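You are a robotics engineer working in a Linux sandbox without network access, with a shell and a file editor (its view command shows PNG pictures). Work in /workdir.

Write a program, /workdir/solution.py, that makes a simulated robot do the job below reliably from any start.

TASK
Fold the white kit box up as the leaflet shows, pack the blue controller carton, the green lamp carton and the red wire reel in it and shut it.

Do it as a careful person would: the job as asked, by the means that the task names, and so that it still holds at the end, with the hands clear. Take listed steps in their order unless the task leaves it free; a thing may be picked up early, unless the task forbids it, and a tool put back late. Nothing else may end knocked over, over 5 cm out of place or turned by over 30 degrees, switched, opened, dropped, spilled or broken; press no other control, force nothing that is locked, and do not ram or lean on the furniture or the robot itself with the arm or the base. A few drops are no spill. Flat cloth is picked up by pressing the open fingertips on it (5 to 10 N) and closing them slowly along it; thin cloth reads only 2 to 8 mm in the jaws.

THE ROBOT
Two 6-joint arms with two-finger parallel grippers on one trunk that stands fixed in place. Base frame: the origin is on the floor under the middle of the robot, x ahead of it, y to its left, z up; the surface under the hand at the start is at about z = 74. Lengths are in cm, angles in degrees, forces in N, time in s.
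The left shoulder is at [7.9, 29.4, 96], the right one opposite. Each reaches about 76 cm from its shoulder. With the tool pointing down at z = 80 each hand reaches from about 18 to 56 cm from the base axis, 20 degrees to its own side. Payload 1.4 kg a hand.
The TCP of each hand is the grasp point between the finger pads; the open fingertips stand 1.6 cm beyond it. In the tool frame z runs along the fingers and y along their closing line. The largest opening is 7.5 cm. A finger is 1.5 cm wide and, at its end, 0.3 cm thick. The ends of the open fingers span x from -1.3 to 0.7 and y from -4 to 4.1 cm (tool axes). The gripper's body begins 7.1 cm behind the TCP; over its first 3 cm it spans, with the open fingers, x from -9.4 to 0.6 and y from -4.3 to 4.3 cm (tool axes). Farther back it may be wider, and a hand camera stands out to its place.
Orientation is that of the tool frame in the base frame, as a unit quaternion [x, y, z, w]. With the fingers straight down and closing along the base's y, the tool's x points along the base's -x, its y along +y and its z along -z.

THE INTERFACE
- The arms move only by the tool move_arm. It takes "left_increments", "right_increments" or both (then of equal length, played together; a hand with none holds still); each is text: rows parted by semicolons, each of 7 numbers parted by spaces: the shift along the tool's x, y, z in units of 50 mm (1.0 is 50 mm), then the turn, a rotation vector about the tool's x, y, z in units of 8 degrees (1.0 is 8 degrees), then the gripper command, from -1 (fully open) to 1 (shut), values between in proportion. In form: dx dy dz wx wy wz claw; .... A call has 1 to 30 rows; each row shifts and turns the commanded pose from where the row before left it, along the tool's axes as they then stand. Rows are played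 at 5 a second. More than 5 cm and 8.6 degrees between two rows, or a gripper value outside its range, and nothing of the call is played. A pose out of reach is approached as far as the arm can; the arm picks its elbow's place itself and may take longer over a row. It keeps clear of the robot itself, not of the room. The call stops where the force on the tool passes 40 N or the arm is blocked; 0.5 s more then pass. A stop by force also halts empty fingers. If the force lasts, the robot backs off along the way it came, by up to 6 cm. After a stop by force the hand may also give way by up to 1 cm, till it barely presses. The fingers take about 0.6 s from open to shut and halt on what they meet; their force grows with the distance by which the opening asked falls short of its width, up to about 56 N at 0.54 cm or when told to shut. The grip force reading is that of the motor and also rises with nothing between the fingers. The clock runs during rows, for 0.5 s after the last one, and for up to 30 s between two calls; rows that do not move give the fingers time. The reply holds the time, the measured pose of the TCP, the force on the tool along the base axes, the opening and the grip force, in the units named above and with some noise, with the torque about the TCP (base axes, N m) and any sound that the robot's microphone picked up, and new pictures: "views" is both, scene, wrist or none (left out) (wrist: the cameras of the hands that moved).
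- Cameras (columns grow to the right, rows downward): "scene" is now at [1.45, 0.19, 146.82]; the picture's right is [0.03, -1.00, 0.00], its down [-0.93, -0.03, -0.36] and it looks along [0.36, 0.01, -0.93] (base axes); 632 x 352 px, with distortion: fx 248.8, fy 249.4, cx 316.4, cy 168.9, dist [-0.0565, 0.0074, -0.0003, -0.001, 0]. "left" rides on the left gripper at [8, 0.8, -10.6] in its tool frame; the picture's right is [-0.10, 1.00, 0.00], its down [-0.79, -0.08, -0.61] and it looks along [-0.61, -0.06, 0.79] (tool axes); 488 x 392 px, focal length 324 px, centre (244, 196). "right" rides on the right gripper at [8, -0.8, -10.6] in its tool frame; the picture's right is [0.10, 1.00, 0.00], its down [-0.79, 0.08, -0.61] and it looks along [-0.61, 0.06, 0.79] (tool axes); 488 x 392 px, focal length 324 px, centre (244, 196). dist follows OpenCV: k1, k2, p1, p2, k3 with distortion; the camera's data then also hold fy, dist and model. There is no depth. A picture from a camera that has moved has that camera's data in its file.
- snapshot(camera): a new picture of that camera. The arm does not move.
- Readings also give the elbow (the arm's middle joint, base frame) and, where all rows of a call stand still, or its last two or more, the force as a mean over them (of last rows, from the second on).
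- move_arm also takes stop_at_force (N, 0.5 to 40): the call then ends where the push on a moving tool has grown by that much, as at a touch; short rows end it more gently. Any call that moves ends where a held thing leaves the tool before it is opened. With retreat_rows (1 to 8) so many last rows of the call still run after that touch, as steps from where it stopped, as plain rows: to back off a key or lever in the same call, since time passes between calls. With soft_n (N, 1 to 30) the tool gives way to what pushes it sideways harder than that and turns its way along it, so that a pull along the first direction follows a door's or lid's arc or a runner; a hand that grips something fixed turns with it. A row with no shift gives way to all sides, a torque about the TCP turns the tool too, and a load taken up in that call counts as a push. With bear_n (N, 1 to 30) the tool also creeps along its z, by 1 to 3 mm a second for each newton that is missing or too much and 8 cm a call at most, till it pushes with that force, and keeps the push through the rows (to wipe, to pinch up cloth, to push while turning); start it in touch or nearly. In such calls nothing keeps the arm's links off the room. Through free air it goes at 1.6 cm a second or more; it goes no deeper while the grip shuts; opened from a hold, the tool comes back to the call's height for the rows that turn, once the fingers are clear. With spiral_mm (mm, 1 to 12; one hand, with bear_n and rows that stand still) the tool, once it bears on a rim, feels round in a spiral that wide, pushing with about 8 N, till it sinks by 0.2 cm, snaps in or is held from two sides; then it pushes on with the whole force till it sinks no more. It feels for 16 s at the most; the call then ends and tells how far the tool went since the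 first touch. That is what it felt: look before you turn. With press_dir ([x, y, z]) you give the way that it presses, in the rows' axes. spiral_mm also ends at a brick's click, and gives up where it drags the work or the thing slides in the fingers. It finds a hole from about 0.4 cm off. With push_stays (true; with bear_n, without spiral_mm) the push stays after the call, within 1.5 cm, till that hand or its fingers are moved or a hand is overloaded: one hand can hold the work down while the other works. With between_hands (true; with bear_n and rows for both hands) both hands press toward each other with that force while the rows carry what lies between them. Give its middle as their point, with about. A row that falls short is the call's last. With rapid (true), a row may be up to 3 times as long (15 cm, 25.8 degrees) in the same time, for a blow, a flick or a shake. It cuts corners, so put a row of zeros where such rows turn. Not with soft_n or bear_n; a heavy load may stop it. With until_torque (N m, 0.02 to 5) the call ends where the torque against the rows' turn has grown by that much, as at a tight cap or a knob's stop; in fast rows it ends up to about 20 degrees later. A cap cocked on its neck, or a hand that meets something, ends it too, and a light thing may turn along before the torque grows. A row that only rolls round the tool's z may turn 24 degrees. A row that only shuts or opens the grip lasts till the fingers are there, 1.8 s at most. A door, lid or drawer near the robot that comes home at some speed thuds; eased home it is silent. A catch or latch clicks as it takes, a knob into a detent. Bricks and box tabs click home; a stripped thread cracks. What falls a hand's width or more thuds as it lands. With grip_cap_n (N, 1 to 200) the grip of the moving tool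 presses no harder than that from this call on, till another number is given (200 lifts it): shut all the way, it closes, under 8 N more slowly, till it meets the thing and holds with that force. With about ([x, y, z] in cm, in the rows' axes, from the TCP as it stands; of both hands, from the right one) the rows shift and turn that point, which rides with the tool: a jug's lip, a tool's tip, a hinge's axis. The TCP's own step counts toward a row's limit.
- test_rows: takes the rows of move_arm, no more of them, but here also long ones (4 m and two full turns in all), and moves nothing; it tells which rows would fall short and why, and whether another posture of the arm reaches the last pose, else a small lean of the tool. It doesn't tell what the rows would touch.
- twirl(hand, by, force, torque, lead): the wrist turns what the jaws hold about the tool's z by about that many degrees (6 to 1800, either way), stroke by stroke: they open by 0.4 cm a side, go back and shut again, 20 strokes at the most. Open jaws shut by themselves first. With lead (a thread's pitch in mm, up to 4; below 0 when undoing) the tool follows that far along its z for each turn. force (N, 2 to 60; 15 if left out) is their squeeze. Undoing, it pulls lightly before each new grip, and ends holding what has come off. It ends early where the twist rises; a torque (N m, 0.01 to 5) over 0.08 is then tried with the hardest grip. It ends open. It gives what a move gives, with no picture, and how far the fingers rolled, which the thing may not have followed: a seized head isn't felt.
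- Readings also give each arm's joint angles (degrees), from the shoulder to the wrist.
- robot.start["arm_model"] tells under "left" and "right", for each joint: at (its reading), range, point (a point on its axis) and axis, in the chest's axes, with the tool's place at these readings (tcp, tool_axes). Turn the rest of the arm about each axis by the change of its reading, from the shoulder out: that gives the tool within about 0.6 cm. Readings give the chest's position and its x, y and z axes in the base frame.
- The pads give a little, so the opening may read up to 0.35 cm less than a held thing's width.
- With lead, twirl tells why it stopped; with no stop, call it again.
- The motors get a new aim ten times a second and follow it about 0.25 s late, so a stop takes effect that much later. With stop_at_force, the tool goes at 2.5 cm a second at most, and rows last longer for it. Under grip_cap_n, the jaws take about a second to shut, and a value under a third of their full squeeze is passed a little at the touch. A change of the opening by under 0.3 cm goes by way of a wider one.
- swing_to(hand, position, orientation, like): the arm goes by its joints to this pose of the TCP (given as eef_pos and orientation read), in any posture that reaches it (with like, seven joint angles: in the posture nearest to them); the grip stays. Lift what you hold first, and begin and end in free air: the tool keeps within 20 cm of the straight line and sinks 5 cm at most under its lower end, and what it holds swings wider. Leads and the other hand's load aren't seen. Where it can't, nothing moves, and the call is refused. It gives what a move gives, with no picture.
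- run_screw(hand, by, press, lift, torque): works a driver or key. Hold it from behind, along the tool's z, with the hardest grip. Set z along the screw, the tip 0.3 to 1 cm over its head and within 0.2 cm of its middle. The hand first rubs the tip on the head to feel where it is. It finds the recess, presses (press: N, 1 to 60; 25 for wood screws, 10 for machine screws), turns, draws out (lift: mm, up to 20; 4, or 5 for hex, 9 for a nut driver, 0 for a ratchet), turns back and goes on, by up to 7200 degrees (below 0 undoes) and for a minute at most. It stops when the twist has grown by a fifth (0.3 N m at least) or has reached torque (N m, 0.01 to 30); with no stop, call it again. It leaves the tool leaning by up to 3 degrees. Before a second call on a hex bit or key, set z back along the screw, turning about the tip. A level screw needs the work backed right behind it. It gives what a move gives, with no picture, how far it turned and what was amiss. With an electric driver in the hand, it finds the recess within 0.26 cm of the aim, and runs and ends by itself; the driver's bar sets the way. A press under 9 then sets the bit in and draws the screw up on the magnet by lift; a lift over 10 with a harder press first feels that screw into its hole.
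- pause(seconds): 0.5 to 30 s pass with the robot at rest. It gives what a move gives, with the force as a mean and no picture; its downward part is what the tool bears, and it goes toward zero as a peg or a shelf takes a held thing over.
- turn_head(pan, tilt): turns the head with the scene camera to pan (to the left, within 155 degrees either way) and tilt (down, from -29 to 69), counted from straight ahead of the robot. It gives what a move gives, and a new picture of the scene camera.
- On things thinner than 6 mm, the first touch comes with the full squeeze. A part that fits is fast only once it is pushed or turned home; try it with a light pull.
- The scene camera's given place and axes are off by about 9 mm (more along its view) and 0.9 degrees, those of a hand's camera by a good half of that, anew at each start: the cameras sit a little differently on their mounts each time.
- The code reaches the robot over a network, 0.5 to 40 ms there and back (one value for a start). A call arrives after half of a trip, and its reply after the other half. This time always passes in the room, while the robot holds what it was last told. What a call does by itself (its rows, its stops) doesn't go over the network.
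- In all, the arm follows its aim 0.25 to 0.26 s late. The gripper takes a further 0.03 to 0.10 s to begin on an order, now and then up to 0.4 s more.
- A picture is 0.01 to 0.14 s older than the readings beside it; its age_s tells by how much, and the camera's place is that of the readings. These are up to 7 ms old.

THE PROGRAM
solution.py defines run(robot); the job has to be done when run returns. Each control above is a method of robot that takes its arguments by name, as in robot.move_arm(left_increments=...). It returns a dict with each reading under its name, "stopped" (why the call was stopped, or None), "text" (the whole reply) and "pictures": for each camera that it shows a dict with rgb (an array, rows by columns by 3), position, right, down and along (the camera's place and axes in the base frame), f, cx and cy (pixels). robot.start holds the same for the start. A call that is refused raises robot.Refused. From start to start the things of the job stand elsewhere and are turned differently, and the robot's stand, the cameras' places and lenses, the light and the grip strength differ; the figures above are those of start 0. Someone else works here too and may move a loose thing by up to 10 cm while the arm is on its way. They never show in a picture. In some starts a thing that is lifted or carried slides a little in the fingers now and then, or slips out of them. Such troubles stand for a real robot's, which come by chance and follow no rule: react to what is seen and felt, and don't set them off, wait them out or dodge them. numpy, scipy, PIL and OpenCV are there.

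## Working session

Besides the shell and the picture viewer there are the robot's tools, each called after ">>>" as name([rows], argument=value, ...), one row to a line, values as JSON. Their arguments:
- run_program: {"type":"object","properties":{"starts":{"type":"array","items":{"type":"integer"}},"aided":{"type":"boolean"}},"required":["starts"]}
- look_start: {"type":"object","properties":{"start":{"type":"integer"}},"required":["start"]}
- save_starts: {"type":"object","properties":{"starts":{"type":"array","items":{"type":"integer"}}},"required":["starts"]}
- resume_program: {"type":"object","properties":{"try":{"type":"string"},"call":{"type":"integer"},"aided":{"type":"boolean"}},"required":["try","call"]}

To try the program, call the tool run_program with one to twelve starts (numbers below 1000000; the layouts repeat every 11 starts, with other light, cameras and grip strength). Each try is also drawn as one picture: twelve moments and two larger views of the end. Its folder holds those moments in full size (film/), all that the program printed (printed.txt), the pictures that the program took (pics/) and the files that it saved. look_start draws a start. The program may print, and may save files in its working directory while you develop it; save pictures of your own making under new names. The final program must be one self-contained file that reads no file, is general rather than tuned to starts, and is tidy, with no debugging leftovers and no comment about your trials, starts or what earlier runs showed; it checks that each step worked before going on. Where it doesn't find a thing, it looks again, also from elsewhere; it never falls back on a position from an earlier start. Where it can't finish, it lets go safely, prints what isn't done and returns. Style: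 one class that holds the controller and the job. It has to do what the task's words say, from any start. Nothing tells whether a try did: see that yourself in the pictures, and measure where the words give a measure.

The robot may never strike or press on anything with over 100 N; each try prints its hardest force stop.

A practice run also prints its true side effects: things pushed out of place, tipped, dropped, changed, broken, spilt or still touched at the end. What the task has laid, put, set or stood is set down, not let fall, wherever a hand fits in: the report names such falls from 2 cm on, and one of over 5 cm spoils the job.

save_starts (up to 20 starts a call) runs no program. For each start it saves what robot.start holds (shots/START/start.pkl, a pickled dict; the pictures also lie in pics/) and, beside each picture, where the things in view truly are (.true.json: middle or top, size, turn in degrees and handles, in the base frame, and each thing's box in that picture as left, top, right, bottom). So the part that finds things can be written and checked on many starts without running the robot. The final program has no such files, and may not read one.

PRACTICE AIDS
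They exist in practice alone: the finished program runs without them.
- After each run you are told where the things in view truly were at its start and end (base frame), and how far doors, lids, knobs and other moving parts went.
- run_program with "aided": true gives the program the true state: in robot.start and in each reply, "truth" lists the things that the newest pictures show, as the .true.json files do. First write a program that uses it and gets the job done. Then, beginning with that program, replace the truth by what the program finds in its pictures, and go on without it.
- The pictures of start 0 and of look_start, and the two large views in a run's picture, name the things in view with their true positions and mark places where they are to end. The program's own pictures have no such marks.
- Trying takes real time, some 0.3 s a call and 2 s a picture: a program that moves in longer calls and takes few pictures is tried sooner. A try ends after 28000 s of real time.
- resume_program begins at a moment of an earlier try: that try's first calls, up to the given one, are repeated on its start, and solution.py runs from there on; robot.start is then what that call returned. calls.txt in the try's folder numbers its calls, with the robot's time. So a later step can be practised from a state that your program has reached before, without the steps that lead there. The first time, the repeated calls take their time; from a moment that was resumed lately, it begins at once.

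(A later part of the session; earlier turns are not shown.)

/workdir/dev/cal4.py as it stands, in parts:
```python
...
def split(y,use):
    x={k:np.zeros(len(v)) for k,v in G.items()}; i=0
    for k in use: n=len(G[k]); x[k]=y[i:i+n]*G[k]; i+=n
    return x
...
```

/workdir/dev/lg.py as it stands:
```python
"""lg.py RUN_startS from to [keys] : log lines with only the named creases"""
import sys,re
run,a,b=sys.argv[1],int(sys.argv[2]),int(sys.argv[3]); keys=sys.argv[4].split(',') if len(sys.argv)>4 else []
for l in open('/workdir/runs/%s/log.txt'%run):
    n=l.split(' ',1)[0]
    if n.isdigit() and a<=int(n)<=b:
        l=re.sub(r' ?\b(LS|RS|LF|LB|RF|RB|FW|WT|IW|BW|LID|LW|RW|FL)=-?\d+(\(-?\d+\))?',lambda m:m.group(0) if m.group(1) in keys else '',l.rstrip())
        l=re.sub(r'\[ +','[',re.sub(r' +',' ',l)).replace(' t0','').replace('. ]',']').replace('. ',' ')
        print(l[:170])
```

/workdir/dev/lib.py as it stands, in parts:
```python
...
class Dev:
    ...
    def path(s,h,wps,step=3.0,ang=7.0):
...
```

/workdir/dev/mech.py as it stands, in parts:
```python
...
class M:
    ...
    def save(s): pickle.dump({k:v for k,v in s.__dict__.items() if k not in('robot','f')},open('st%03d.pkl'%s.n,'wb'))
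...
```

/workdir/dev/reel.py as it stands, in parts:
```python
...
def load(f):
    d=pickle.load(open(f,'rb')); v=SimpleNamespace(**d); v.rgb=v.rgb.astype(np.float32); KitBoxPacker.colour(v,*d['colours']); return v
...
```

```bash
cd /workdir; python3 dev/lg.py 092_start106 195 390 LS,RS | grep -v hardest | cut -c1-150 | awk 'NR%1==0' | head -230
```

```text
195 pinch/press l[-11.4 -0 0.2] F[0 0 1] w6.7 B36.0,-0.4,-93
196 pinch/press l[-11.5 0 -0.2] F[0 2 21] w6.7 B36.0,-0.4,-93
197 pinch/press l[-11.5 0 -0.2] F[-1 1 24] w6.7 B36.0,-0.4,-93
198 fold_up/pinch l[-11.4 -0 -0.2] F[-5 1 24] w6.7 B36.0,-0.4,-93
199 fold_up/pinch l[-11.1 -0.1 -0.2] F[-3 1 23] w5.6 B36.0,-0.3,-92
200 fold_up/pinch l[-11 -0.1 0] F[-4 2 21] w5.6 LS=5 B36.0,-0.3,-93
201 fold_up/pinch l[-11 -0.1 0.2] F[-3 2 23] w5.5 LS=10 B36.0,-0.3,-93
202 fold_up/pinch l[-10.9 -0.1 0.4] F[-3 2 24] w5.5 LS=14 B36.0,-0.3,-93
203 fold_up/pinch l[-10.9 -0 0.7] F[-2 1 24] w5.5 LS=19 B36.0,-0.3,-93
204 fold_up/pinch l[-10.9 -0.1 0.8] F[-2 2 24] w5.5 LS=24 B36.0,-0.3,-93
205 fold_up/pinch l[-10.6 0 0.7] F[2 3 20] w3.6 LS=8 B36.0,-0.4,-92
206 fold_up/pinch l[-9.9 0.3 0.1] F[0 -2 11] w0.0 LS=6 B36.1,0.5,-93
207 fold_up/pinch l[-11.2 -0.1 2.4] F[3 3 -2] w6.7 LS=6 B35.9,-0.6,-91
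208 fold_up/pinch l[-11.5 0 7.1] F[2 3 0] w6.7 LS=6 B35.9,-0.6,-91
211 look l 0.86 box [36.1 -0.4 -91.2] err [0.2 0.2 -0.2] LS=7
212 approach/travel l[-11.5 0.1 7.3] F[0 0 1] w6.7 LS=6 B35.9,-0.6,-91
215 look l 0.84 box [36.1 -0.4 -91.2] err [0.2 0.2 -0.2] LS=7
216 pinch/settle l[-11.5 0.1 1.6] F[0 0 1] w6.7 LS=6 B35.9,-0.6,-91
217 pinch/settle l[-11.4 0.1 1.4] F[0 -2 2] w6.7 LS=6 B35.9,-0.6,-91
218 pinch/press l[-11.3 0.1 0.3] F[0 0 1] w6.7 LS=6 B35.9,-0.6,-91
219 pinch/press l[-11.7 -0.1 -0.2] F[2 1 24] w6.7 LS=6 B35.9,-0.6,-91
220 fold_up/pinch l[-11.4 -0.1 -0.1] F[-4 2 19] w6.7 LS=6 B35.9,-0.6,-91
221 fold_up/pinch l[-11.4 -0.1 -0.2] F[0 2 19] w6.7 LS=6 B35.9,-0.6,-91
222 fold_up/pinch l[-11.3 -0.2 -0.2] F[-4 5 23] w6.7 LS=6 B35.9,-0.6,-91
223 fold_up/pinch l[-11 -0.1 -0.2] F[-1 2 22] w5.6 LS=6 B35.9,-0.5,-91
224 fold_up/pinch l[-10.9 -0.1 0] F[-3 0 20] w5.5 LS=11 B35.9,-0.5,-91
225 fold_up/pinch l[-10.9 -0.1 0.2] F[-1 1 20] w5.5 LS=16 B35.9,-0.5,-91
226 fold_up/pinch l[-11.1 -0.1 0.5] F[-1 1 20] w4.8 LS=20 B35.9,-0.6,-91
227 fold_up/pinch l[-11 -0.1 0.6] F[-2 0 20] w4.8 LS=24 B35.9,-0.6,-91
228 fold_up/pinch l[-10.9 -0.1 0.8] F[-2 1 19] w4.8 LS=28 B35.9,-0.6,-91
229 fold_up/pinch l[-10.8 -0.1 1] F[0 -1 20] w4.7 LS=33 B35.9,-0.6,-91
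230 fold_up/pinch l[-10.8 -0.1 1.1] F[-1 1 21] w4.7 LS=37 B35.9,-0.6,-91
231 fold_up/pinch l[-10.6 -0.1 1.4] F[0 0 20] w4.7 LS=42 B35.9,-0.6,-91
232 fold_up/pinch l[-10.6 -0.1 1.4] F[0 0 20] w4.7 LS=42 B35.9,-0.6,-91
233 fold_up/pinch l[-11.1 0.2 2.7] F[0 1 -1] w6.6 LS=18 B35.9,-0.7,-91
234 fold_up/pinch l[-11.7 -0.2 7.2] F[1 2 0] w6.6 LS=18 B35.9,-0.7,-91
237 look l 0.81 box [36 -0.6 -91.2] err [0.1 0.1 -0.2] LS=17
238 retire/travel LS=18 B35.9,-0.7,-91
239 approach/travel r[2.7 -0.1 8.8] F[1 -2 0] w0.0 LS=18 B35.9,-0.7,-91
242 look r 0.87 box [36.1 -0.6 -91.3] err [0.2 0.1 -0.3] LS=18
243 hold/settle r[1.7 -0.1 1.6] F[0 1 2] w0.0 LS=18 B35.9,-0.7,-91
244 hold/settle r[1.5 0.1 1.4] F[3 -2 1] w0.0 LS=18 B35.9,-0.7,-91
245 hold/press r[1.6 -0 0.3] F[1 -1 2] w0.0 LS=18 B35.9,-0.7,-91
246 hold/press r[1.8 -0.1 -0.2] F[3 2 21] w0.0 LS=18 B35.9,-0.7,-91
247 hold/press r[1.8 -0.1 -0.3] F[4 1 24] w0.0 LS=18 B35.9,-0.7,-91
248 slip_under/travel l[-15.6 0 2] F[-1 -2 2] w0.0 LS=18 B35.9,-0.7,-91
249 slip_under/settle l[-15.6 0 0.4] F[0 -1 2] w0.0 LS=18 B35.9,-0.7,-91
250 slip_under/settle l[-15.4 0.1 0.4] F[0 0 2] w0.0 LS=18 B35.9,-0.7,-91
251 overbend/slip_under l[-13.1 -0.1 0.4] F[0 1 0] w0.0 LS=18 B35.9,-0.7,-91
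252 fold_up/overbend l[-10.3 -0.1 3.6] F[-3 0 -2] w0.0 LS=68 B35.9,-0.7,-91
253 follow/steer l[-9.8 -0 3.6] F[-4 2 -2] w0.0 LS=75 B35.9,-0.7,-91
254 follow/steer l[-8.5 0.2 4] F[-4 -3 0] w0.0 LS=95 B35.9,-0.7,-91
255 follow/steer l[-7.6 0.2 3.9] F[-4 -3 1] w0.0 LS=108 B35.9,-0.7,-91
256 follow/steer l[-6.6 0.2 3.4] F[-4 -2 3] w0.0 LS=124 B35.9,-0.7,-91
257 follow/steer l[-6 0 2.8] F[-3 0 8] w0.0 LS=136 B35.9,-0.7,-91
258 follow/steer l[-5.8 0 2.2] F[-4 0 18] w0.0 LS=143 B35.9,-0.7,-91
259 fold_up/overbend l[-5.7 -0 2] F[-3 2 13] w0.0 r[1.8 -0.2 -0.3] F[4 2 24] w0.0 LS=147 B35.8,-0.7,-91
260 fold_up/overbend l[-12.8 0.4 4] F[1 3 -1] w0.0 LS=84 B35.8,-0.7,-91
261 fold_up/overbend l[-12.3 0.6 9] F[0 1 -2] w0.0 LS=84 B35.8,-0.7,-91
262 fold_up/lift_off r[2 -0.2 0.4] F[-2 1 -2] w0.0 LS=83 B35.7,-0.8,-91
263 fold_up/lift_off r[3.2 0.2 6] F[0 1 -2] w0.0 LS=83 B35.7,-0.8,-91
264 retire/travel LS=83 B35.7,-0.8,-91
267 look l 0.82 box [35.9 -0.7 -91.2] err [0.2 0.1 -0.2] LS=84
268 retire/travel LS=83 B35.7,-0.8,-91
269 MARK 2 fold the left side clock 429.4 real 329
270 look 0.83 box [35.9 -0.7 -91.2] err [0.2 0.1 -0.2] LS=86(83)
271 approach/travel r[11.2 -0 7.4] F[0 0 1] w6.7 LS=83 B35.7,-0.8,-91
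274 look r 0.82 box [36 -0.7 -91.3] err [0.3 0.1 -0.3] LS=87(83)
275 pinch/settle r[11.5 0.1 1.8] F[0 0 1] w6.7 LS=83 B35.7,-0.8,-91
276 pinch/settle r[11.4 0.1 1.4] F[1 -1 1] w6.7 LS=83 B35.7,-0.8,-91
277 pinch/press r[11.4 -0.1 0.3] F[0 1 1] w6.7 LS=83 B35.7,-0.8,-91
278 pinch/press r[11.7 -0.3 -0.3] F[1 0 16] w6.7 LS=83 B35.7,-0.8,-91
279 pinch/press r[11.7 -0.3 -0.4] F[1 2 22] w6.7 LS=83 B35.7,-0.8,-91
280 pinch/press r[11.8 -0.4 -0.5] F[2 1 26] w6.7 LS=83 B35.7,-0.8,-91
281 fold_up/pinch r[11.8 -0.5 -0.5] F[-3 3 26] w6.7 LS=83 B35.7,-0.8,-91
282 fold_up/pinch r[11.8 -0.4 -0.5] F[1 1 25] w6.7 LS=83 B35.7,-0.8,-91
283 fold_up/pinch r[11.7 -0.5 -0.5] F[5 2 28] w6.7 LS=83 B35.7,-0.8,-91
284 fold_up/pinch r[11.2 -0.6 -0.5] F[1 2 26] w5.5 LS=83 B35.8,-0.8,-91
285 fold_up/pinch r[11 -0.3 -0.2] F[3 2 26] w5.5 LS=83 RS=4 B35.7,-0.8,-91
286 fold_up/pinch r[11.1 -0.4 -0] F[2 2 27] w5.5 LS=83 RS=9 B35.7,-0.8,-91
287 fold_up/pinch r[11 -0.5 0.2] F[1 3 26] w5.4 LS=83 RS=14 B35.7,-0.8,-91
288 fold_up/pinch r[10.9 -0.3 0.4] F[1 1 27] w5.4 LS=83 RS=19 B35.7,-0.8,-91
289 fold_up/pinch r[11.1 -0.3 0.6] F[1 0 24] w4.8 LS=83 RS=22 B35.7,-0.8,-91
290 fold_up/pinch r[10.9 -0.3 0.8] F[1 1 26] w4.8 LS=83 RS=26 B35.7,-0.8,-91
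291 ! stopped in row 3 (right hand): the held thing left the tool; the commanded pose is now the measured one
291 fold_up/pinch r[10.9 -0.3 1] F[1 0 1] w3.5 LS=83 RS=7 B35.7,-1.0,-91
292 fold_up/pinch r[10.7 -0.3 0.9] F[2 -2 1] w0.0 LS=83 RS=7 B35.7,-1.0,-91
293 fold_up/pinch r[11 -0.3 2.4] F[-3 3 -2] w6.7 LS=83 RS=7 B35.5,-0.9,-92
294 fold_up/pinch r[11.5 -0.3 6.9] F[0 3 0] w6.7 LS=83 RS=7 B35.5,-0.9,-92
297 look r 0.81 box [35.6 -0.8 -91.5] err [0.1 0.1 0.5] RS=10(7) LS=88(83)
298 approach/travel r[11.3 -0.2 7.2] F[1 1 1] w6.7 LS=83 RS=7 B35.5,-0.9,-92
299 travel/anchor LS=83 RS=7 B35.5,-0.9,-92
302 look r 0.82 box [35.6 -0.8 -91.6] err [0.1 0.1 0.4] RS=9 LS=88(83)
303 pinch/settle r[11.3 0 1.6] F[-1 -1 1] w6.7 LS=83 RS=7 B35.5,-0.9,-92
304 pinch/press r[11.4 -0 0.2] F[-1 -1 0] w6.7 LS=83 RS=7 B35.5,-0.9,-92
305 pinch/press r[11.7 -0.1 -0.3] F[-2 2 20] w6.7 LS=83 RS=7 B35.5,-0.9,-92
306 pinch/press r[11.7 -0.4 -0.4] F[-3 3 21] w6.7 LS=83 RS=7 B35.5,-0.9,-92
307 pinch/press r[11.8 -0.3 -0.4] F[-3 1 24] w6.7 LS=83 RS=7 B35.5,-0.9,-92
308 fold_up/pinch r[11.5 -0.2 -0.4] F[1 1 23] w6.7 LS=83 RS=7 B35.5,-0.9,-92
309 fold_up/pinch r[11.6 -0.3 -0.4] F[1 2 24] w6.7 LS=83 RS=7 B35.5,-0.9,-92
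310 fold_up/pinch r[11.6 -0.5 -0.5] F[3 4 24] w6.6 LS=83 RS=7 B35.5,-0.9,-92
311 fold_up/pinch r[11.1 -0.4 -0.4] F[1 1 24] w5.5 LS=83 RS=7 B35.5,-1.0,-92
312 fold_up/pinch r[11.1 -0.3 -0.2] F[2 2 22] w5.5 LS=83 RS=11 B35.5,-1.0,-92
313 fold_up/pinch r[11 -0.3 0] F[3 1 24] w5.5 LS=83 RS=16 B35.5,-1.0,-92
314 fold_up/pinch r[10.9 -0.3 0.3] F[1 1 26] w5.5 LS=83 RS=22 B35.5,-1.0,-92
315 fold_up/pinch r[10.9 -0.3 0.4] F[2 1 25] w5.3 LS=83 RS=26 B35.5,-1.0,-92
316 fold_up/pinch r[11.1 -0.3 0.7] F[0 2 21] w4.8 LS=83 RS=30 B35.5,-1.0,-92
317 fold_up/pinch r[11 -0.3 0.8] F[0 1 24] w4.8 LS=83 RS=34 B35.4,-1.0,-92
318 fold_up/pinch r[10.8 -0.4 1] F[0 2 25] w4.7 LS=83 RS=39 B35.4,-1.0,-92
319 fold_up/pinch r[10.8 -0.4 1.1] F[0 1 24] w4.7 LS=83 RS=43 B35.4,-1.0,-92
320 fold_up/pinch r[10.6 -0.4 1.3] F[0 0 24] w4.7 LS=83 RS=47 B35.4,-1.0,-92
321 fold_up/pinch r[10.6 -0.4 1.3] F[0 0 23] w4.7 LS=83 RS=48 B35.4,-1.0,-92
322 fold_up/pinch r[10.9 0 2.9] F[-1 2 -2] w6.6 LS=83 RS=22 B35.5,-0.8,-92
323 fold_up/pinch r[11.8 -0.2 7.3] F[-1 3 -1] w6.6 LS=83 RS=22 B35.5,-0.8,-92
326 look r 0.78 box [35.7 -0.6 -91.7] err [0.2 0.2 0.3] RS=20 LS=88(83)
327 retire/travel LS=83 RS=22 B35.5,-0.8,-92
328 approach/travel l[-2.5 -0.1 8.8] F[-1 -3 0] w0.0 LS=83 RS=22 B35.5,-0.8,-92
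329 travel/anchor LS=83 RS=22 B35.5,-0.8,-92
332 look l 0.68 box [35.7 -0.7 -91.5] err [0.2 0.1 0.5] RS=22 LS=87(83)
333 hold/settle l[-1.6 -0 1.5] F[0 0 1] w0.0 LS=83 RS=22 B35.5,-0.8,-92
334 hold/press l[-1.6 -0 0.4] F[-1 0 2] w0.0 LS=83 RS=22 B35.5,-0.8,-92
335 hold/press l[-1.9 -0.2 -0.1] F[-2 2 21] w0.0 LS=83 RS=22 B35.5,-0.8,-92
336 hold/press l[-1.9 -0.4 -0.3] F[-4 1 26] w0.0 LS=83 RS=22 B35.5,-0.8,-92
337 slip_under/travel r[15.6 -0.2 1.9] F[0 1 1] w0.0 LS=83 RS=22 B35.5,-0.8,-92
338 slip_under/settle r[15.6 -0.1 0.4] F[0 -1 1] w0.0 LS=83 RS=22 B35.5,-0.8,-92
339 slip_under/settle r[15.3 -0.1 0.4] F[0 -2 2] w0.0 LS=83 RS=22 B35.5,-0.8,-92
340 overbend/slip_under r[13 -0.1 0.4] F[0 1 0] w0.0 LS=83 RS=22 B35.5,-0.8,-92
341 fold_up/overbend r[10.1 -0.1 3.5] F[4 -1 -2] w0.0 LS=83 RS=71 B35.5,-0.8,-92
342 follow/steer r[9.5 -0.1 3.5] F[4 -1 -3] w0.0 LS=83 RS=79 B35.5,-0.8,-92
343 follow/steer r[8.5 0 3.8] F[4 -2 0] w0.0 LS=83 RS=94 B35.5,-0.8,-92
344 follow/steer r[7.6 0.2 3.8] F[4 -4 1] w0.0 LS=83 RS=107 B35.5,-0.8,-92
345 follow/steer r[6.6 0.2 3.3] F[3 -2 2] w0.0 LS=83 RS=123 B35.5,-0.8,-92
346 follow/steer r[5.9 0.2 2.7] F[3 -1 7] w0.0 LS=83 RS=136 B35.5,-0.8,-92
347 follow/steer r[5.6 0.1 2.1] F[4 3 17] w0.0 LS=83 RS=144 B35.5,-0.8,-92
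348 fold_up/overbend l[-1.9 -0.4 -0.2] F[-3 1 25] w0.0 r[5.5 0.2 1.9] F[2 1 14] w0.0 LS=83 RS=148 B35.5,-0.8,-92
349 fold_up/overbend r[12.6 0.2 3.8] F[-1 3 -1] w0.0 LS=83 RS=84 B35.5,-0.8,-92
350 fold_up/overbend r[12 0.4 8.9] F[0 1 -1] w0.0 LS=83 RS=84 B35.5,-0.8,-92
351 fold_up/lift_off l[-2 -0.3 0.6] F[0 0 -2] w0.0 LS=83 RS=84 B35.4,-0.7,-92
352 fold_up/lift_off l[-3.1 -0 6.2] F[1 0 -2] w0.0 LS=83 RS=84 B35.4,-0.7,-92
353 retire/travel LS=83 RS=84 B35.4,-0.7,-92
356 look r 0.77 box [35.5 -0.6 -91.6] err [0.1 0.1 0.4] RS=84 LS=88(83)
357 retire/travel LS=83 RS=84 B35.4,-0.7,-92
358 approach/travel l[-2.5 -0.1 8.7] F[-1 -1 1] w0.0 LS=83 RS=84 B35.4,-0.7,-92
361 look l 0.69 box [35.6 -0.6 -91.5] err [0.2 0.1 0.5] RS=87(84) LS=87(83)
362 hold/settle l[-1.8 -0.1 1.6] F[0 -1 1] w0.0 LS=83 RS=84 B35.4,-0.7,-92
363 hold/settle l[-1.5 -0 1.4] F[-2 -1 1] w0.0 LS=83 RS=84 B35.4,-0.7,-92
364 hold/press l[-1.4 0 0.5] F[0 -1 2] w0.0 LS=83 RS=84 B35.4,-0.7,-92
365 hold/press l[-1.8 -0.4 -0.1] F[-4 1 23] w0.0 LS=83 RS=84 B35.4,-0.7,-92
366 hold/press l[-1.8 -0.4 -0.2] F[-5 -1 28] w0.0 LS=83 RS=84 B35.4,-0.7,-92
367 slip_under/travel r[15.5 -0 2] F[1 0 2] w0.0 LS=83 RS=84 B35.4,-0.7,-92
368 slip_under/settle r[15.5 -0.1 0.4] F[-1 -1 2] w0.0 LS=83 RS=84 B35.4,-0.7,-92
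369 slip_under/settle r[15.3 -0 0.4] F[0 0 1] w0.0 LS=83 RS=84 B35.4,-0.7,-92
370 overbend/slip_under r[13.1 -0.2 0.4] F[0 2 1] w0.0 LS=83 RS=84 B35.4,-0.7,-92
371 fold_up/overbend r[6.9 0.5 4.1] F[2 -3 1] w0.0 LS=83 RS=114 B35.4,-0.7,-92
372 follow/steer r[6.6 0.5 4] F[2 -3 2] w0.0 LS=83 RS=119 B35.4,-0.7,-92
373 follow/steer r[7.5 -0.2 3.7] F[0 2 -1] w0.0 LS=83 RS=111 B35.4,-0.7,-92
374 follow/steer r[6.8 0.2 3.6] F[2 -2 1] w0.0 LS=83 RS=119 B35.4,-0.7,-92
375 follow/steer r[6.4 0.1 3] F[3 -2 2] w0.0 LS=83 RS=128 B35.4,-0.7,-92
376 follow/steer r[6.3 -0.2 2.1] F[2 -1 5] w0.0 LS=83 RS=139 B35.4,-0.7,-92
377 follow/steer r[6 -0.2 1.6] F[5 0 18] w0.0 LS=83 RS=146 B35.4,-0.7,-92
378 follow/steer r[5.9 -0.3 1.5] F[6 0 17] w0.0 LS=83 RS=148 B35.4,-0.7,-92
379 fold_up/overbend l[-1.8 -0.5 -0.3] F[-6 2 26] w0.0 r[5.8 -0.3 1.4] F[3 1 12] w0.0 LS=83 RS=152 B35.4,-0.7,-92
380 fold_up/overbend r[12.5 0.2 3.9] F[-1 2 -2] w0.0 LS=83 RS=89 B35.4,-0.7,-92
381 fold_up/overbend r[11.9 0.5 9] F[1 -1 -2] w0.0 LS=83 RS=89 B35.4,-0.7,-92
382 fold_up/lift_off l[-1.9 -0.5 0.5] F[0 1 -2] w0.0 LS=83 RS=89 B35.2,-0.6,-92
383 fold_up/lift_off l[-3 -0.2 6.2] F[1 0 -1] w0.0 LS=83 RS=89 B35.2,-0.6,-92
384 retire/travel LS=83 RS=89 B35.2,-0.6,-92
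387 look r 0.78 box [35.4 -0.5 -91.6] err [0.2 0.1 0.4] RS=89 LS=88(83)
388 retire/travel LS=83 RS=89 B35.2,-0.6,-92
389 MARK 3 fold the right side clock 604.4 real 482
```

```bash
cd /workdir; python3 - <<'E'
import glob,re,json,os
L=[l.split() for l in open('runs/091_start106/calls.txt')]
pics={int(os.path.basename(f).split('_')[0]):os.path.basename(f)[:-5] for f in glob.glob('runs/091_start106/pics/*.json')}
out=[];prev=0
for l in L[180:640]:
    n,t,c=int(l[0]),float(l[1]),l[3]
    s={'move_arm':'m%.1f'%(t-prev),'pause':'p','swing_to':'W','snapshot':'S'}.get(c,c)
    if c=='snapshot':
        cam=pics[n].split('_')[1]
        s='\n%d%s'%(n,cam[0])+(str(json.load(open('runs/091_start106/pics/%s.json'%pics[n]))['position']) if cam!='scene' else '')
        if cam=='scene': s='%ds'%n
    out.append(s); prev=t
print(' '.join(out))
E
```

```text
Traceback (most recent call last):
  File "<stdin>", line 9, in <module>
KeyError: 183
```

```bash
cd /workdir; python3 - <<'E'
import glob,re,json,os
L=[l.split() for l in open('runs/091_start106/calls.txt')]
pics=sorted((int(os.path.basename(f).split('_')[0]),os.path.basename(f)[:-5]) for f in glob.glob('runs/091_start106/pics/*.json'))
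snaps=[int(l[0]) for l in L if l[3]=='snapshot']
print(len(pics),len(snaps),pics[:8],snaps[:6],pics[-3:],snaps[-3:])
m=dict(zip(snaps[::-1],[p[1] for p in pics][::-1]))
out=[];prev=0
for l in L[180:640]:
    n,t,c=int(l[0]),float(l[1]),l[3]
    s={'move_arm':'%.1f'%(t-prev),'pause':'p','swing_to':'W','snapshot':'S'}.get(c,c)
    if c=='snapshot':
        cam=m[n].split('_')[1]
        s='\n%d(%s)'%(n,m[n])+(str(json.load(open('runs/091_start106/pics/%s.json'%m[n]))['position']) if cam!='scene' else '')
        if cam=='scene': s='s'
    out.append(s); prev=t
print(' '.join(out))
E
```

```text
309 305 [(0, '000_left'), (0, '000_right'), (0, '000_scene'), (4, '004_scene'), (5, '005_scene'), (6, '006_scene'), (7, '007_scene'), (10, '010_left')] [5, 6, 7, 10, 13, 16] [(2090, '2090_scene'), (2118, '2118_right'), (2119, '2119_scene')] [2053, 2081, 2082]
297.8 p 
183(211_right)[24.79, -12.61, 97.78] 3.2 s s 3.3 p 
189(217_left)[28.78, 11.98, 93.53] s 1.5 1.0 0.9 1.4 0.7 0.7 0.8 6.1 1.2 1.1 1.1 1.2 1.6 p 3.0 1.1 p 
208(237_left)[28.47, 11.41, 93.25] s 2.1 p 
212(241_left)[28.44, 12.11, 93.32] s 1.5 0.9 1.0 1.3 0.7 0.8 6.1 1.3 1.2 1.6 1.7 1.3 1.2 1.2 1.1 p 3.1 1.5 p 
233(263_left)[28.56, 11.9, 93.24] s 3.4 3.4 p 
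238(268_right)[28.11, -8.75, 94.37] s 1.8 1.0 2.1 0.9 3.0 0.9 1.0 1.4 2.7 1.0 0.9 1.0 0.9 0.9 1.0 p 3.4 0.9 2.2 1.1 3.3 p 
262(293_left)[28.92, 16.6, 94.38] s 6.3 s 3.4 p 
268(299_right)[27.31, -11.95, 94.27] s 1.6 1.0 0.9 1.3 0.8 0.7 6.1 1.2 1.1 1.7 1.1 1.2 1.1 1.5 p 3.4 1.3 p 
288(320_right)[27.67, -11.89, 96.05] s 2.1 p 
292(324_right)[27.7, -12.82, 96.19] s 1.5 1.0 0.7 1.3 1.4 0.7 0.7 0.8 0.7 0.8 6.2 1.4 p 4.2 0.9 p 
310(343_right)[28.05, -12.67, 96.01] s 2.3 p 
314(347_right)[27.85, -13.55, 96.21] s 1.6 1.0 0.7 1.5 1.3 0.9 0.8 0.7 0.8 0.7 0.7 6.1 1.0 0.9 1.5 p 4.0 1.0 p 
335(369_right)[28.42, -13.16, 95.99] s 2.2 p 
339(373_right)[27.98, -14.72, 96.22] s 1.6 0.9 0.7 1.4 1.3 0.8 0.7 0.8 0.7 0.7 6.2 0.9 1.0 1.3 p 3.7 1.0 p 
359(393_right)[28.78, -14.12, 95.72] s 2.2 p 
363(397_right)[28.18, -15.48, 96.12] s 1.6 1.0 0.7 1.5 1.4 0.7 0.7 0.8 0.7 0.8 6.1 0.9 1.0 1.0 1.4 p 3.7 1.0 p 
384(418_right)[28.68, -15.13, 95.88] s 2.1 p 
388(422_right)[28.67, -16.52, 96.14] s 1.5 0.9 0.8 1.3 1.3 0.8 0.7 0.7 0.8 0.7 6.2 0.9 0.9 1.0 1.9 p 3.8 0.9 p 
409(443_right)[29.01, -16.16, 95.83] s 2.3 p 
413(447_right)[28.62, -17.28, 96.25] s 1.6 1.0 0.7 1.4 1.3 0.9 0.9 0.7 0.7 1.0 6.1 0.9 1.0 1.1 1.0 0.9 0.9 1.0 0.9 0.9 p 4.7 1.6 p 
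439(474_right)[29.18, -17.14, 96.08] s 3.0 3.5 p 
444(479_left)[29.11, 3.73, 93.81] s 1.7 0.9 0.9 2.2 0.9 3.0 0.9 0.9 1.4 2.9 1.0 0.9 0.9 1.0 0.9 0.9 1.0 0.9 p 3.5 0.9 2.4 1.1 3.7 p 
471(507_right)[29.09, -20.92, 97.36] s 3.3 1.3 1.8 2.3 s s 3.8 p 
481(517_left)[27.82, 4.86, 94.75] s 4.3 1.9 4.0 3.1 1.1 1.2 2.9 s 3.7 3.4 p 
494(530_left)[28.33, 6.98, 93.49] s 4.0 0.9 1.0 2.1 1.0 2.9 0.9 1.0 1.3 3.0 0.9 0.9 1.0 0.9 1.0 0.9 1.0 0.9 p 3.7 0.9 2.4 1.1 3.5 p 
521(558_right)[28.99, -17.9, 97.24] s 5.4 3.4 p 
526(563_left)[28.21, 7.02, 93.54] s 3.8 0.9 0.9 2.2 0.9 3.0 0.9 0.9 1.4 2.9 1.0 0.9 1.1 1.0 0.9 0.9 1.0 0.9 p 3.6 0.9 2.4 1.1 3.6 p 
553(590_right)[28.88, -17.76, 97.33] s 5.2 3.3 p 
558(595_left)[28.15, 6.92, 93.54] s 3.8 1.0 0.9 2.2 2.9 0.9 1.0 1.3 2.8 0.9 0.9 1.0 0.9 1.0 1.0 0.9 0.9 p 3.5 1.0 2.1 1.1 3.4 p 
584(621_right)[28.91, -17.74, 97.32] s 5.4 3.3 p 
589(626_left)[28.35, 6.93, 93.63] s 3.8 1.0 0.9 2.1 3.0 0.9 0.9 1.4 2.7 1.0 0.9 0.9 1.0 0.9 1.0 0.9 0.9 p 3.5 0.9 2.2 1.1 3.4 p 
615(652_right)[28.87, -17.9, 97.17] s 5.2 3.3 p 
620(657_left)[28.14, 7.03, 93.46] s 4.0 0.9 0.9 2.2 0.9 3.0 0.9 0.9 1.4 2.9 0.9 1.0 0.9 1.0 0.9 0.9 0.8 0.9 0.7
```

```bash
cd /workdir; python3 - <<'E'
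from PIL import Image
fs=['299_right','320_right','343_right','447_right','474_right','507_right','479_left','558_right']
W=Image.new('RGB',(488*4,392*2))
for i,f in enumerate(fs): W.paste(Image.open('runs/091_start106/pics/%s.png'%f),(488*(i%4),392*(i//4)))
W.save('tmp/a.png')
E
```

```text
(no output)
```

View /workdir/tmp/a.png

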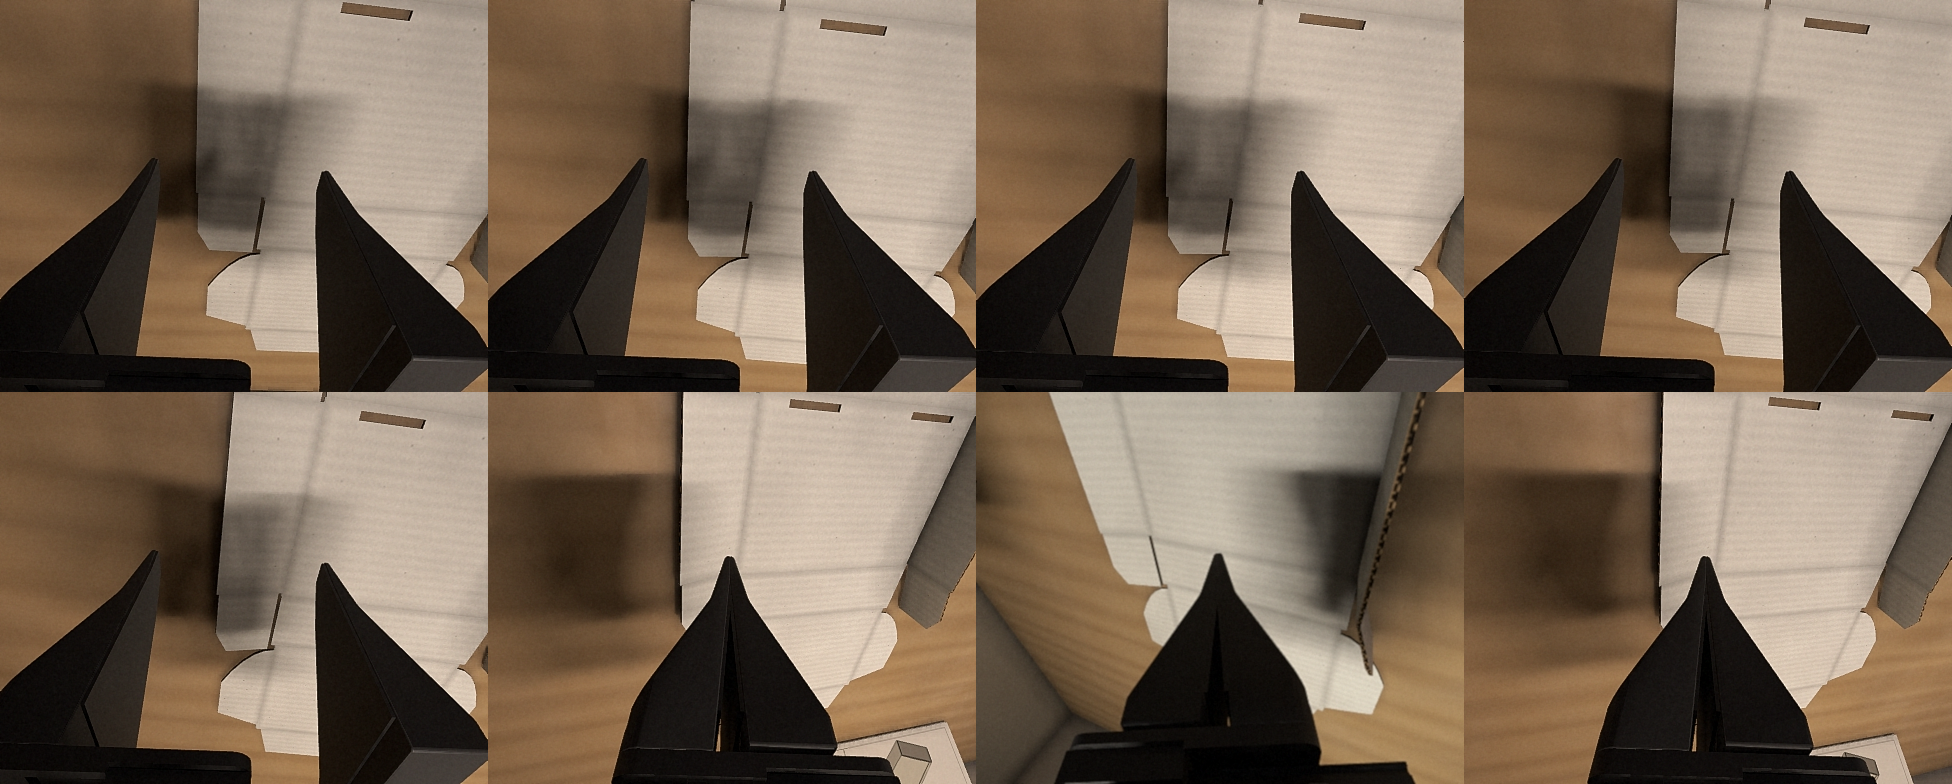

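```bash
cd /workdir; sed -n 275,288p runs/091_start106/calls.txt; cat dev/offs.py; cat > solution.py <<'E'
def run(robot):
    s=robot.start
    print('stopped:',s.get('stopped')); print('\n'.join(l for l in s['text'].split('\n') if not l.startswith(('left','chest','head'))))
E
```

```text
275 436.1 s move_arm
276 442.2 s move_arm
277 443.4 s move_arm
278 444.5 s move_arm
279 446.2 s move_arm
280 447.3 s move_arm
281 448.5 s move_arm
282 449.6 s move_arm
283 451.1 s move_arm
284 452.5 s pause
285 455.9 s move_arm
286 457.2 s move_arm
287 458.2 s pause
288 458.3 s snapshot
import sys,glob,pickle
sys.path.insert(0,'/workdir/dev')
from box import *
for d in sorted(sum([glob.glob('/workdir/runs/%s*'%r) for r in sys.argv[1].split(',')],[])):
    out=[]
    for f in sorted(glob.glob(d+'/ck*.pkl')):
        k=pickle.load(open(f,'rb')); o=''
        for h in HANDS:
            R=Rotation.from_quat(k['read'][h+'_orientation']).as_matrix(); p=k['read'][h+'_eef_pos']+TIP*R[:,2]
            o+='%.1f/%.0f '%(norm(p-k['sent'][h][0]),norm(to_rotvec(R.T@k['sent'][h][1])))
        out.append(o.strip().replace('0.','.'))
    print(d[-7:],'|'.join(out))
```

>>> resume_program(try="091_start106", call=284, aided=true)

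```text
start 106: the program ran to its end; ended at 453 s after 0 calls; force stops 1, the hardest at 40 N; side effects: kit box is still touched; picture: runs/093_start106/film.png
truly, at the start (base frame, cm): white kit box middle [49.0, -3.1, 74.1], turned -178.0 degrees; blue controller carton middle [34.0, 22.0, 74.9], turned 58.0 degrees; white kit box inside top [49.0, -3.2, 74.3], turned -178.0 degrees; green lamp carton middle [30.5, -11.0, 74.9], turned 61.0 degrees; red wire reel middle [38.3, -33.2, 74.9], turned 127.0 degrees; white kit box right lid wing middle [39.4, -21.6, 74.1], turned to 0.0 degrees (shut 90.0, open 0.0); white kit box right front ear middle [37.6, 5.9, 74.1], turned to -0.0 degrees (shut 90.0, open 0.0); white kit box right back ear middle [38.1, -12.6, 74.1], turned to 0.0 degrees (shut 90.0, open 0.0); white kit box right side middle [37.8, -3.4, 74.1], turned to -0.0 degrees (shut 90.0, open 0.0); white kit box lid middle [49.5, -21.0, 74.1], turned to -0.0 degrees (shut 90.0, open 0.0); white kit box lid flap middle [49.7, -29.2, 74.1], turned to 0.0 degrees (shut 90.0, open 0.0); white kit box wall top middle [48.7, 9.0, 74.1], turned to -0.0 degrees (shut 90.0, open 0.0); white kit box inner wall middle [48.6, 11.9, 74.1], turned to -0.0 degrees (shut 90.0, open 0.0); white kit box front wall middle [48.8, 6.1, 74.1], turned to -0.0 degrees (shut 90.0, open 0.0); white kit box back wall middle [49.3, -12.3, 74.1], turned to -0.0 degrees (shut 90.0, open 0.0); white kit box left lid wing middle [59.6, -21.0, 74.1], turned to 0.0 degrees (shut 90.0, open 0.0)
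truly, at the end (base frame, cm): white kit box middle [36.0, -1.1, 74.1], turned -93.0 degrees; blue controller carton middle [29.2, 38.1, 74.9], turned 0.0 degrees; white kit box inside top [36.1, -1.1, 74.3], turned -93.0 degrees; green lamp carton middle [36.4, -38.2, 74.9], turned 0.0 degrees; red wire reel middle [28.5, -38.2, 74.9], turned 133.0 degrees; white kit box right side middle [35.4, -12.3, 74.5], turned to 7.2 degrees (shut 90.0, open 0.0); white kit box right front ear middle [26.1, -11.8, 74.5], turned to 0.2 degrees (shut 90.0, open 0.0); white kit box right back ear middle [44.5, -12.7, 74.5], turned to 0.3 degrees (shut 90.0, open 0.0); white kit box front wall middle [26.8, -0.6, 74.2], turned to 0.1 degrees (shut 90.0, open 0.0); white kit box back wall middle [45.2, -1.6, 74.2], turned to 0.1 degrees (shut 90.0, open 0.0); white kit box wall top middle [23.9, -0.4, 74.2], turned to 0.4 degrees (shut 90.0, open 0.0); white kit box left side middle [36.5, 7.8, 76.7], turned to 84.4 degrees (shut 90.0, open 0.0); white kit box inner wall middle [21.0, -0.3, 74.2], turned to -0.0 degrees (shut 90.0, open 0.0); white kit box right lid wing middle [53.6, -12.1, 74.2], turned to 0.2 degrees (shut 90.0, open 0.0); white kit box left front ear middle [27.4, 9.2, 76.6], turned to -17.8 degrees (shut 90.0, open 0.0); white kit box lid middle [53.9, -2.0, 74.2], turned to -0.1 degrees (shut 90.0, open 0.0)
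truly, parts that move: white kit box right lid wing turns from 90 (shut) to 0 (open) degrees: 0 at the start, 0 to 0.2 on the way, 0.2 at the end; white kit box right front ear turns from 90 (shut) to 0 (open) degrees: -0 at the start, -0 to 0.2 on the way, 0.2 at the end; white kit box right back ear turns from 90 (shut) to 0 (open) degrees: 0 at the start, 0 to 0.3 on the way, 0.3 at the end; white kit box right side turns from 90 (shut) to 0 (open) degrees: -0 at the start, -0 to 24.8 on the way, 7.2 at the end; white kit box lid turns from 90 (shut) to 0 (open) degrees: -0 at the start, -0.2 to 0.1 on the way, -0.1 at the end; white kit box lid flap turns from 90 (shut) to 0 (open) degrees: 0 at the start, 0 to 0 on the way, -0 at the end; white kit box wall top turns from 90 (shut) to 0 (open) degrees: -0 at the start, -0 to 0.7 on the way, 0.4 at the end; white kit box inner wall turns from 90 (shut) to 0 (open) degrees: -0 at the start, -0 to -0 on the way, -0 at the end
stopped: stopped (right hand): the force on the tool passed its limit at 40 N (the readings are from after the stop); the commanded pose is now the measured one
clock: 452.5
right_eef_pos: [35.43, -9.55, 76.21]
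right_orientation: [0.053, 0.972, -0.227, -0.023]
right_ft_force: [-0.2, 1.2, 3.7]
right_mean force: [0.9, 3.38, 16.68]
right_torque: [-0.01, -0.04, -0.02]
right_width: 0.0
right_grasp_force: 0.1
right_joint angles: [38.0, 58.6, 0.0, 73.1, 68.2, 107.7, 47.3]
right_elbow: [25.29, -14.91, 109.81]
stops so far: 1, the hardest at 40 N
stopped (right hand): the force on the tool passed its limit at 40 N (the readings are from after the stop); the commanded pose is now the measured one
```

```bash
cd /workdir; python3 dev/offs.py 089,088 | cut -c1-250; grep -h "stopped\|out of reach" runs/08[1489]_*/log.txt | grep '!' | sed 's/^[0-9]* *! *//; s/[0-9][0-9.]*/N/g; s/left hand/H/; s/right hand/H/' | sort | uniq -c | sort -rn | head -20
```

```text
start72 .1/0 .2/1|.3/1 .3/1|.3/1 .3/0|.3/1 .4/1|.3/1 .3/0|.2/0 .2/0|.3/1 .3/1|.2/1 .3/1|.2/0 .3/1|.3/1 .1/1|.2/1 .2/0|.2/1 .2/0|.2/0 .2/1
start73 .1/1 .3/1|.4/1 .2/1|.2/1 .5/1|.1/1 .3/1|.3/1 .1/1|.1/1 .1/0|.2/1 .2/1|.1/1 .2/1|.2/1 .2/1|.3/1 .3/1|.3/1 .2/1
start74 .3/0 .2/1|.4/1 .3/0|.4/1 .3/1|.3/0 .2/1|.4/0 .2/0|.2/1 .2/1|.7/1 .2/0|.5/1 .3/1|.5/0 .1/0|.5/0 .2/1|.5/1 .2/1|.6/1 .3/1|.5/1 .2/0
start75 .2/0 .2/1|.3/1 .2/1|.2/1 .5/1|.2/1 .4/1|.3/1 .6/1|.1/1 .1/0|.1/1 .4/0|.2/1 .2/1|.2/1 .4/1|.1/1 .4/1|.1/0 .4/1|.1/0 .3/1|.2/0 .2/1
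start76 .2/1 .2/1|.3/1 .3/1|.2/1 .4/1|.1/1 .4/1|.3/1 .2/1|.2/1 .0/1|.2/1 .2/1|.2/1 .2/1|.3/1 .3/1|.2/1 .1/1|.1/0 .4/1|.2/1 .1/0|.3/1 .1/1
start77 .3/0 .2/1|.5/1 .3/1|.4/1 .3/1|.4/0 .3/1|.4/1 .4/0|.2/1 .1/0|.4/1 .3/0|.3/1 .1/0|.4/1 .2/1|.2/1 .0/0|.2/0 .2/0|.0/0 .2/0|.2/1 .4/1
start78 .3/0 .2/1|.1/1 .2/1|.2/1 .1/1|.2/1 .2/1|.4/0 .2/1|.2/0 .1/0|.2/1 .2/1|.2/1 .2/1|.3/1 .2/1|.3/1 .2/0|.3/1 .2/1|.2/1 .2/1|.2/1 .3/1
start79 .2/0 .2/1|.2/1 .2/1|.2/1 .4/1|.1/0 .3/1|.3/1 .2/1|.1/1 .1/0|.3/1 .2/1|.4/1 .4/1|.3/1 .3/1|.2/1 .3/0|.2/1 .2/1|.2/1 .2/1|.2/1 .2/1
start80 .4/0 .3/0|.2/1 .6/1|.2/1 .3/1|.2/1 .1/1|.3/0 .3/1|.1/1 .2/1|.2/1 .2/1|.5/0 .6/1|.4/0 .6/0|.3/1 .3/0|.0/0 .3/1|.2/1 .2/1|.4/1 .2/1
start81 .2/1 .5/1|.3/1 .5/1|.3/1 .2/1|.3/0 .3/1|.2/1 .3/1|.1/1 .1/1|.4/1 .4/1|.3/1 .4/1|.4/1 .4/1|.2/1 .2/0|.2/1 .3/1|.2/1 .5/0|.3/1 .2/1
start82 .2/0 .3/0|.3/1 .3/1|.2/1 .4/1|.2/1 .4/0|.3/1 .4/0|.2/1 .4/1|.3/1 .4/1|.4/1 .2/1|.4/1 .3/0|.2/1 .3/1|.2/1 .1/1|.2/0 .3/1|.3/1 .4/1
start83 .2/1 .1/1|.5/1 .3/1|.5/1 .3/1|.2/1 .2/1|.3/1 .3/1|.5/1 .4/1|.4/1 .2/1|.3/1 .2/1|.6/1 .4/1|.1/1 .0/0|.2/0 .2/1|.0/0 .2/0|.2/1 .3/1
start84 .2/1 .4/1|.4/1 .3/1|.3/1 .4/1|.3/1 .9/1|.5/1 .2/0|.6/1 .4/0|.5/1 .5/1|.4/1 .7/0|.4/1 .6/1|.5/1 .4/1|.5/1 .4/1|.5/0 .3/1|.3/1 .5/0
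start85 .2/1 .4/0|.5/1 .4/1|.2/1 .3/1|.2/1 .5/1|.4/1 .5/1|.5/1 .5/1|.3/1 .5/1|.2/1 .5/1|.5/1 .4/1|.4/1 .3/1|.2/1 .5/1|.2/1 .5/0|.3/1 .7/1
start86 .4/1 .1/1|.2/1 .2/1|.1/0 .2/1|.2/1 .2/1|.5/1 .5/0|.2/1 .1/1|.2/1 .4/1|.3/1 .5/0|.2/1 .4/1|.1/1 .3/1|.1/1 .2/1|.1/0 .2/1|.2/0 .3/1
start87 .1/0 .4/1|.2/1 .1/1|.2/1 .5/1|.2/1 .4/1|.2/1 .2/1|.2/1 .1/1|.3/1 .3/1|.2/1 .3/1|.3/0 .3/1|.2/1 .2/1|.2/0 .3/1|.4/1 .3/1|.3/0 .3/1
start88 .1/0 .3/1|.2/0 .2/1|.2/0 .3/1|.1/1 .3/1|.3/0 .1/1|.2/1 .4/1|.3/0 .4/0|.3/1 .5/1|.3/1 .4/1|.3/0 .4/0|.3/0 .3/1|.3/0 .3/0|.3/1 .5/0
start89 .2/1 .4/1|.2/1 .2/1|.3/1 .2/1|.3/0 .3/1|.2/1 .1/1|.1/1 .1/0|.1/0 .2/1|.4/1 .3/0|.3/1 .3/1|.2/1 .1/1|.2/0 .2/0|.1/1 .1/1|.2/1 .1/0
start90 .4/1 .2/0|.3/1 .1/1|.2/1 .3/1|.3/1 .3/1|.6/1 .1/1|.2/1 .0/0|.1/1 .3/1|.3/1 .3/1|.5/1 .3/0|.1/1 .3/1|.1/1 .4/0|.2/0 .2/1|.2/1 .1/0
start91 .2/0 .2/1|.3/1 .2/1|.2/1 .3/1|.2/1 .2/1|.3/1 .3/1|.2/0 .1/0|.2/0 .2/1|.4/1 .2/1|.3/1 .3/1|.2/1 .1/1|.2/1 .3/1|.1/0 .3/1|.4/0 .2/1
start92 .2/0 .3/1|.3/1 .3/1|.3/1 .4/1|.4/0 .3/1|.3/1 .2/1|.2/1 .2/1|.4/1 .3/1|.2/1 .3/1|.4/1 .4/1|.3/1 .2/1|.2/1 .2/1|.2/1 .2/1|.2/1 .2/1
start93 .3/1 .3/1|.3/1 .3/1|.4/1 .3/1|.3/0 .3/1|.5/0 .2/1|.1/1 .2/0|.6/1 .2/1|.3/0 .3/1|.4/1 .2/1|.2/1 .3/1|.2/1 .3/1|.2/1 .1/1|.5/1 .2/1
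start94 .2/0 .2/1|.4/1 .4/1|.2/1 .4/1|.6/1 .4/1|.2/1 .5/0|.1/0 .1/0|.3/1 .4/1|.3/1 .3/1|.2/1 .4/1|.4/1 .3/1|.4/1 .4/1|.4/1 .2/1|.3/0 .5/0
start95 .1/1 .2/0|.6/1 .2/1|.3/1 .2/1|.3/1 .3/1|.6/1 .5/1|.0/0 .1/0|.2/1 .1/1|.2/0 .1/1|.1/1 .2/1|.3/1 .2/0|.2/1 .3/1
     60 stopped in row N (H): the held thing left the tool; the commanded pose is now the measured one
     32 stopped in row N (H): the force on the tool passed its limit at N N (the readings are from after the stop); the commanded pose is now the measured one
      8 stopped in row N (H): the force on the tool changed by as much as was asked; the commanded pose now lies on the row's line, as far along as the tool got
      7 H out of reach, approached as far as the arm can: row N (row N: the arm would meet the robot's body; short by N cm and N degrees)
      1 stopped (H): the force on the tool passed its limit at N N (the readings are from after the stop); the commanded pose is now the measured one
```

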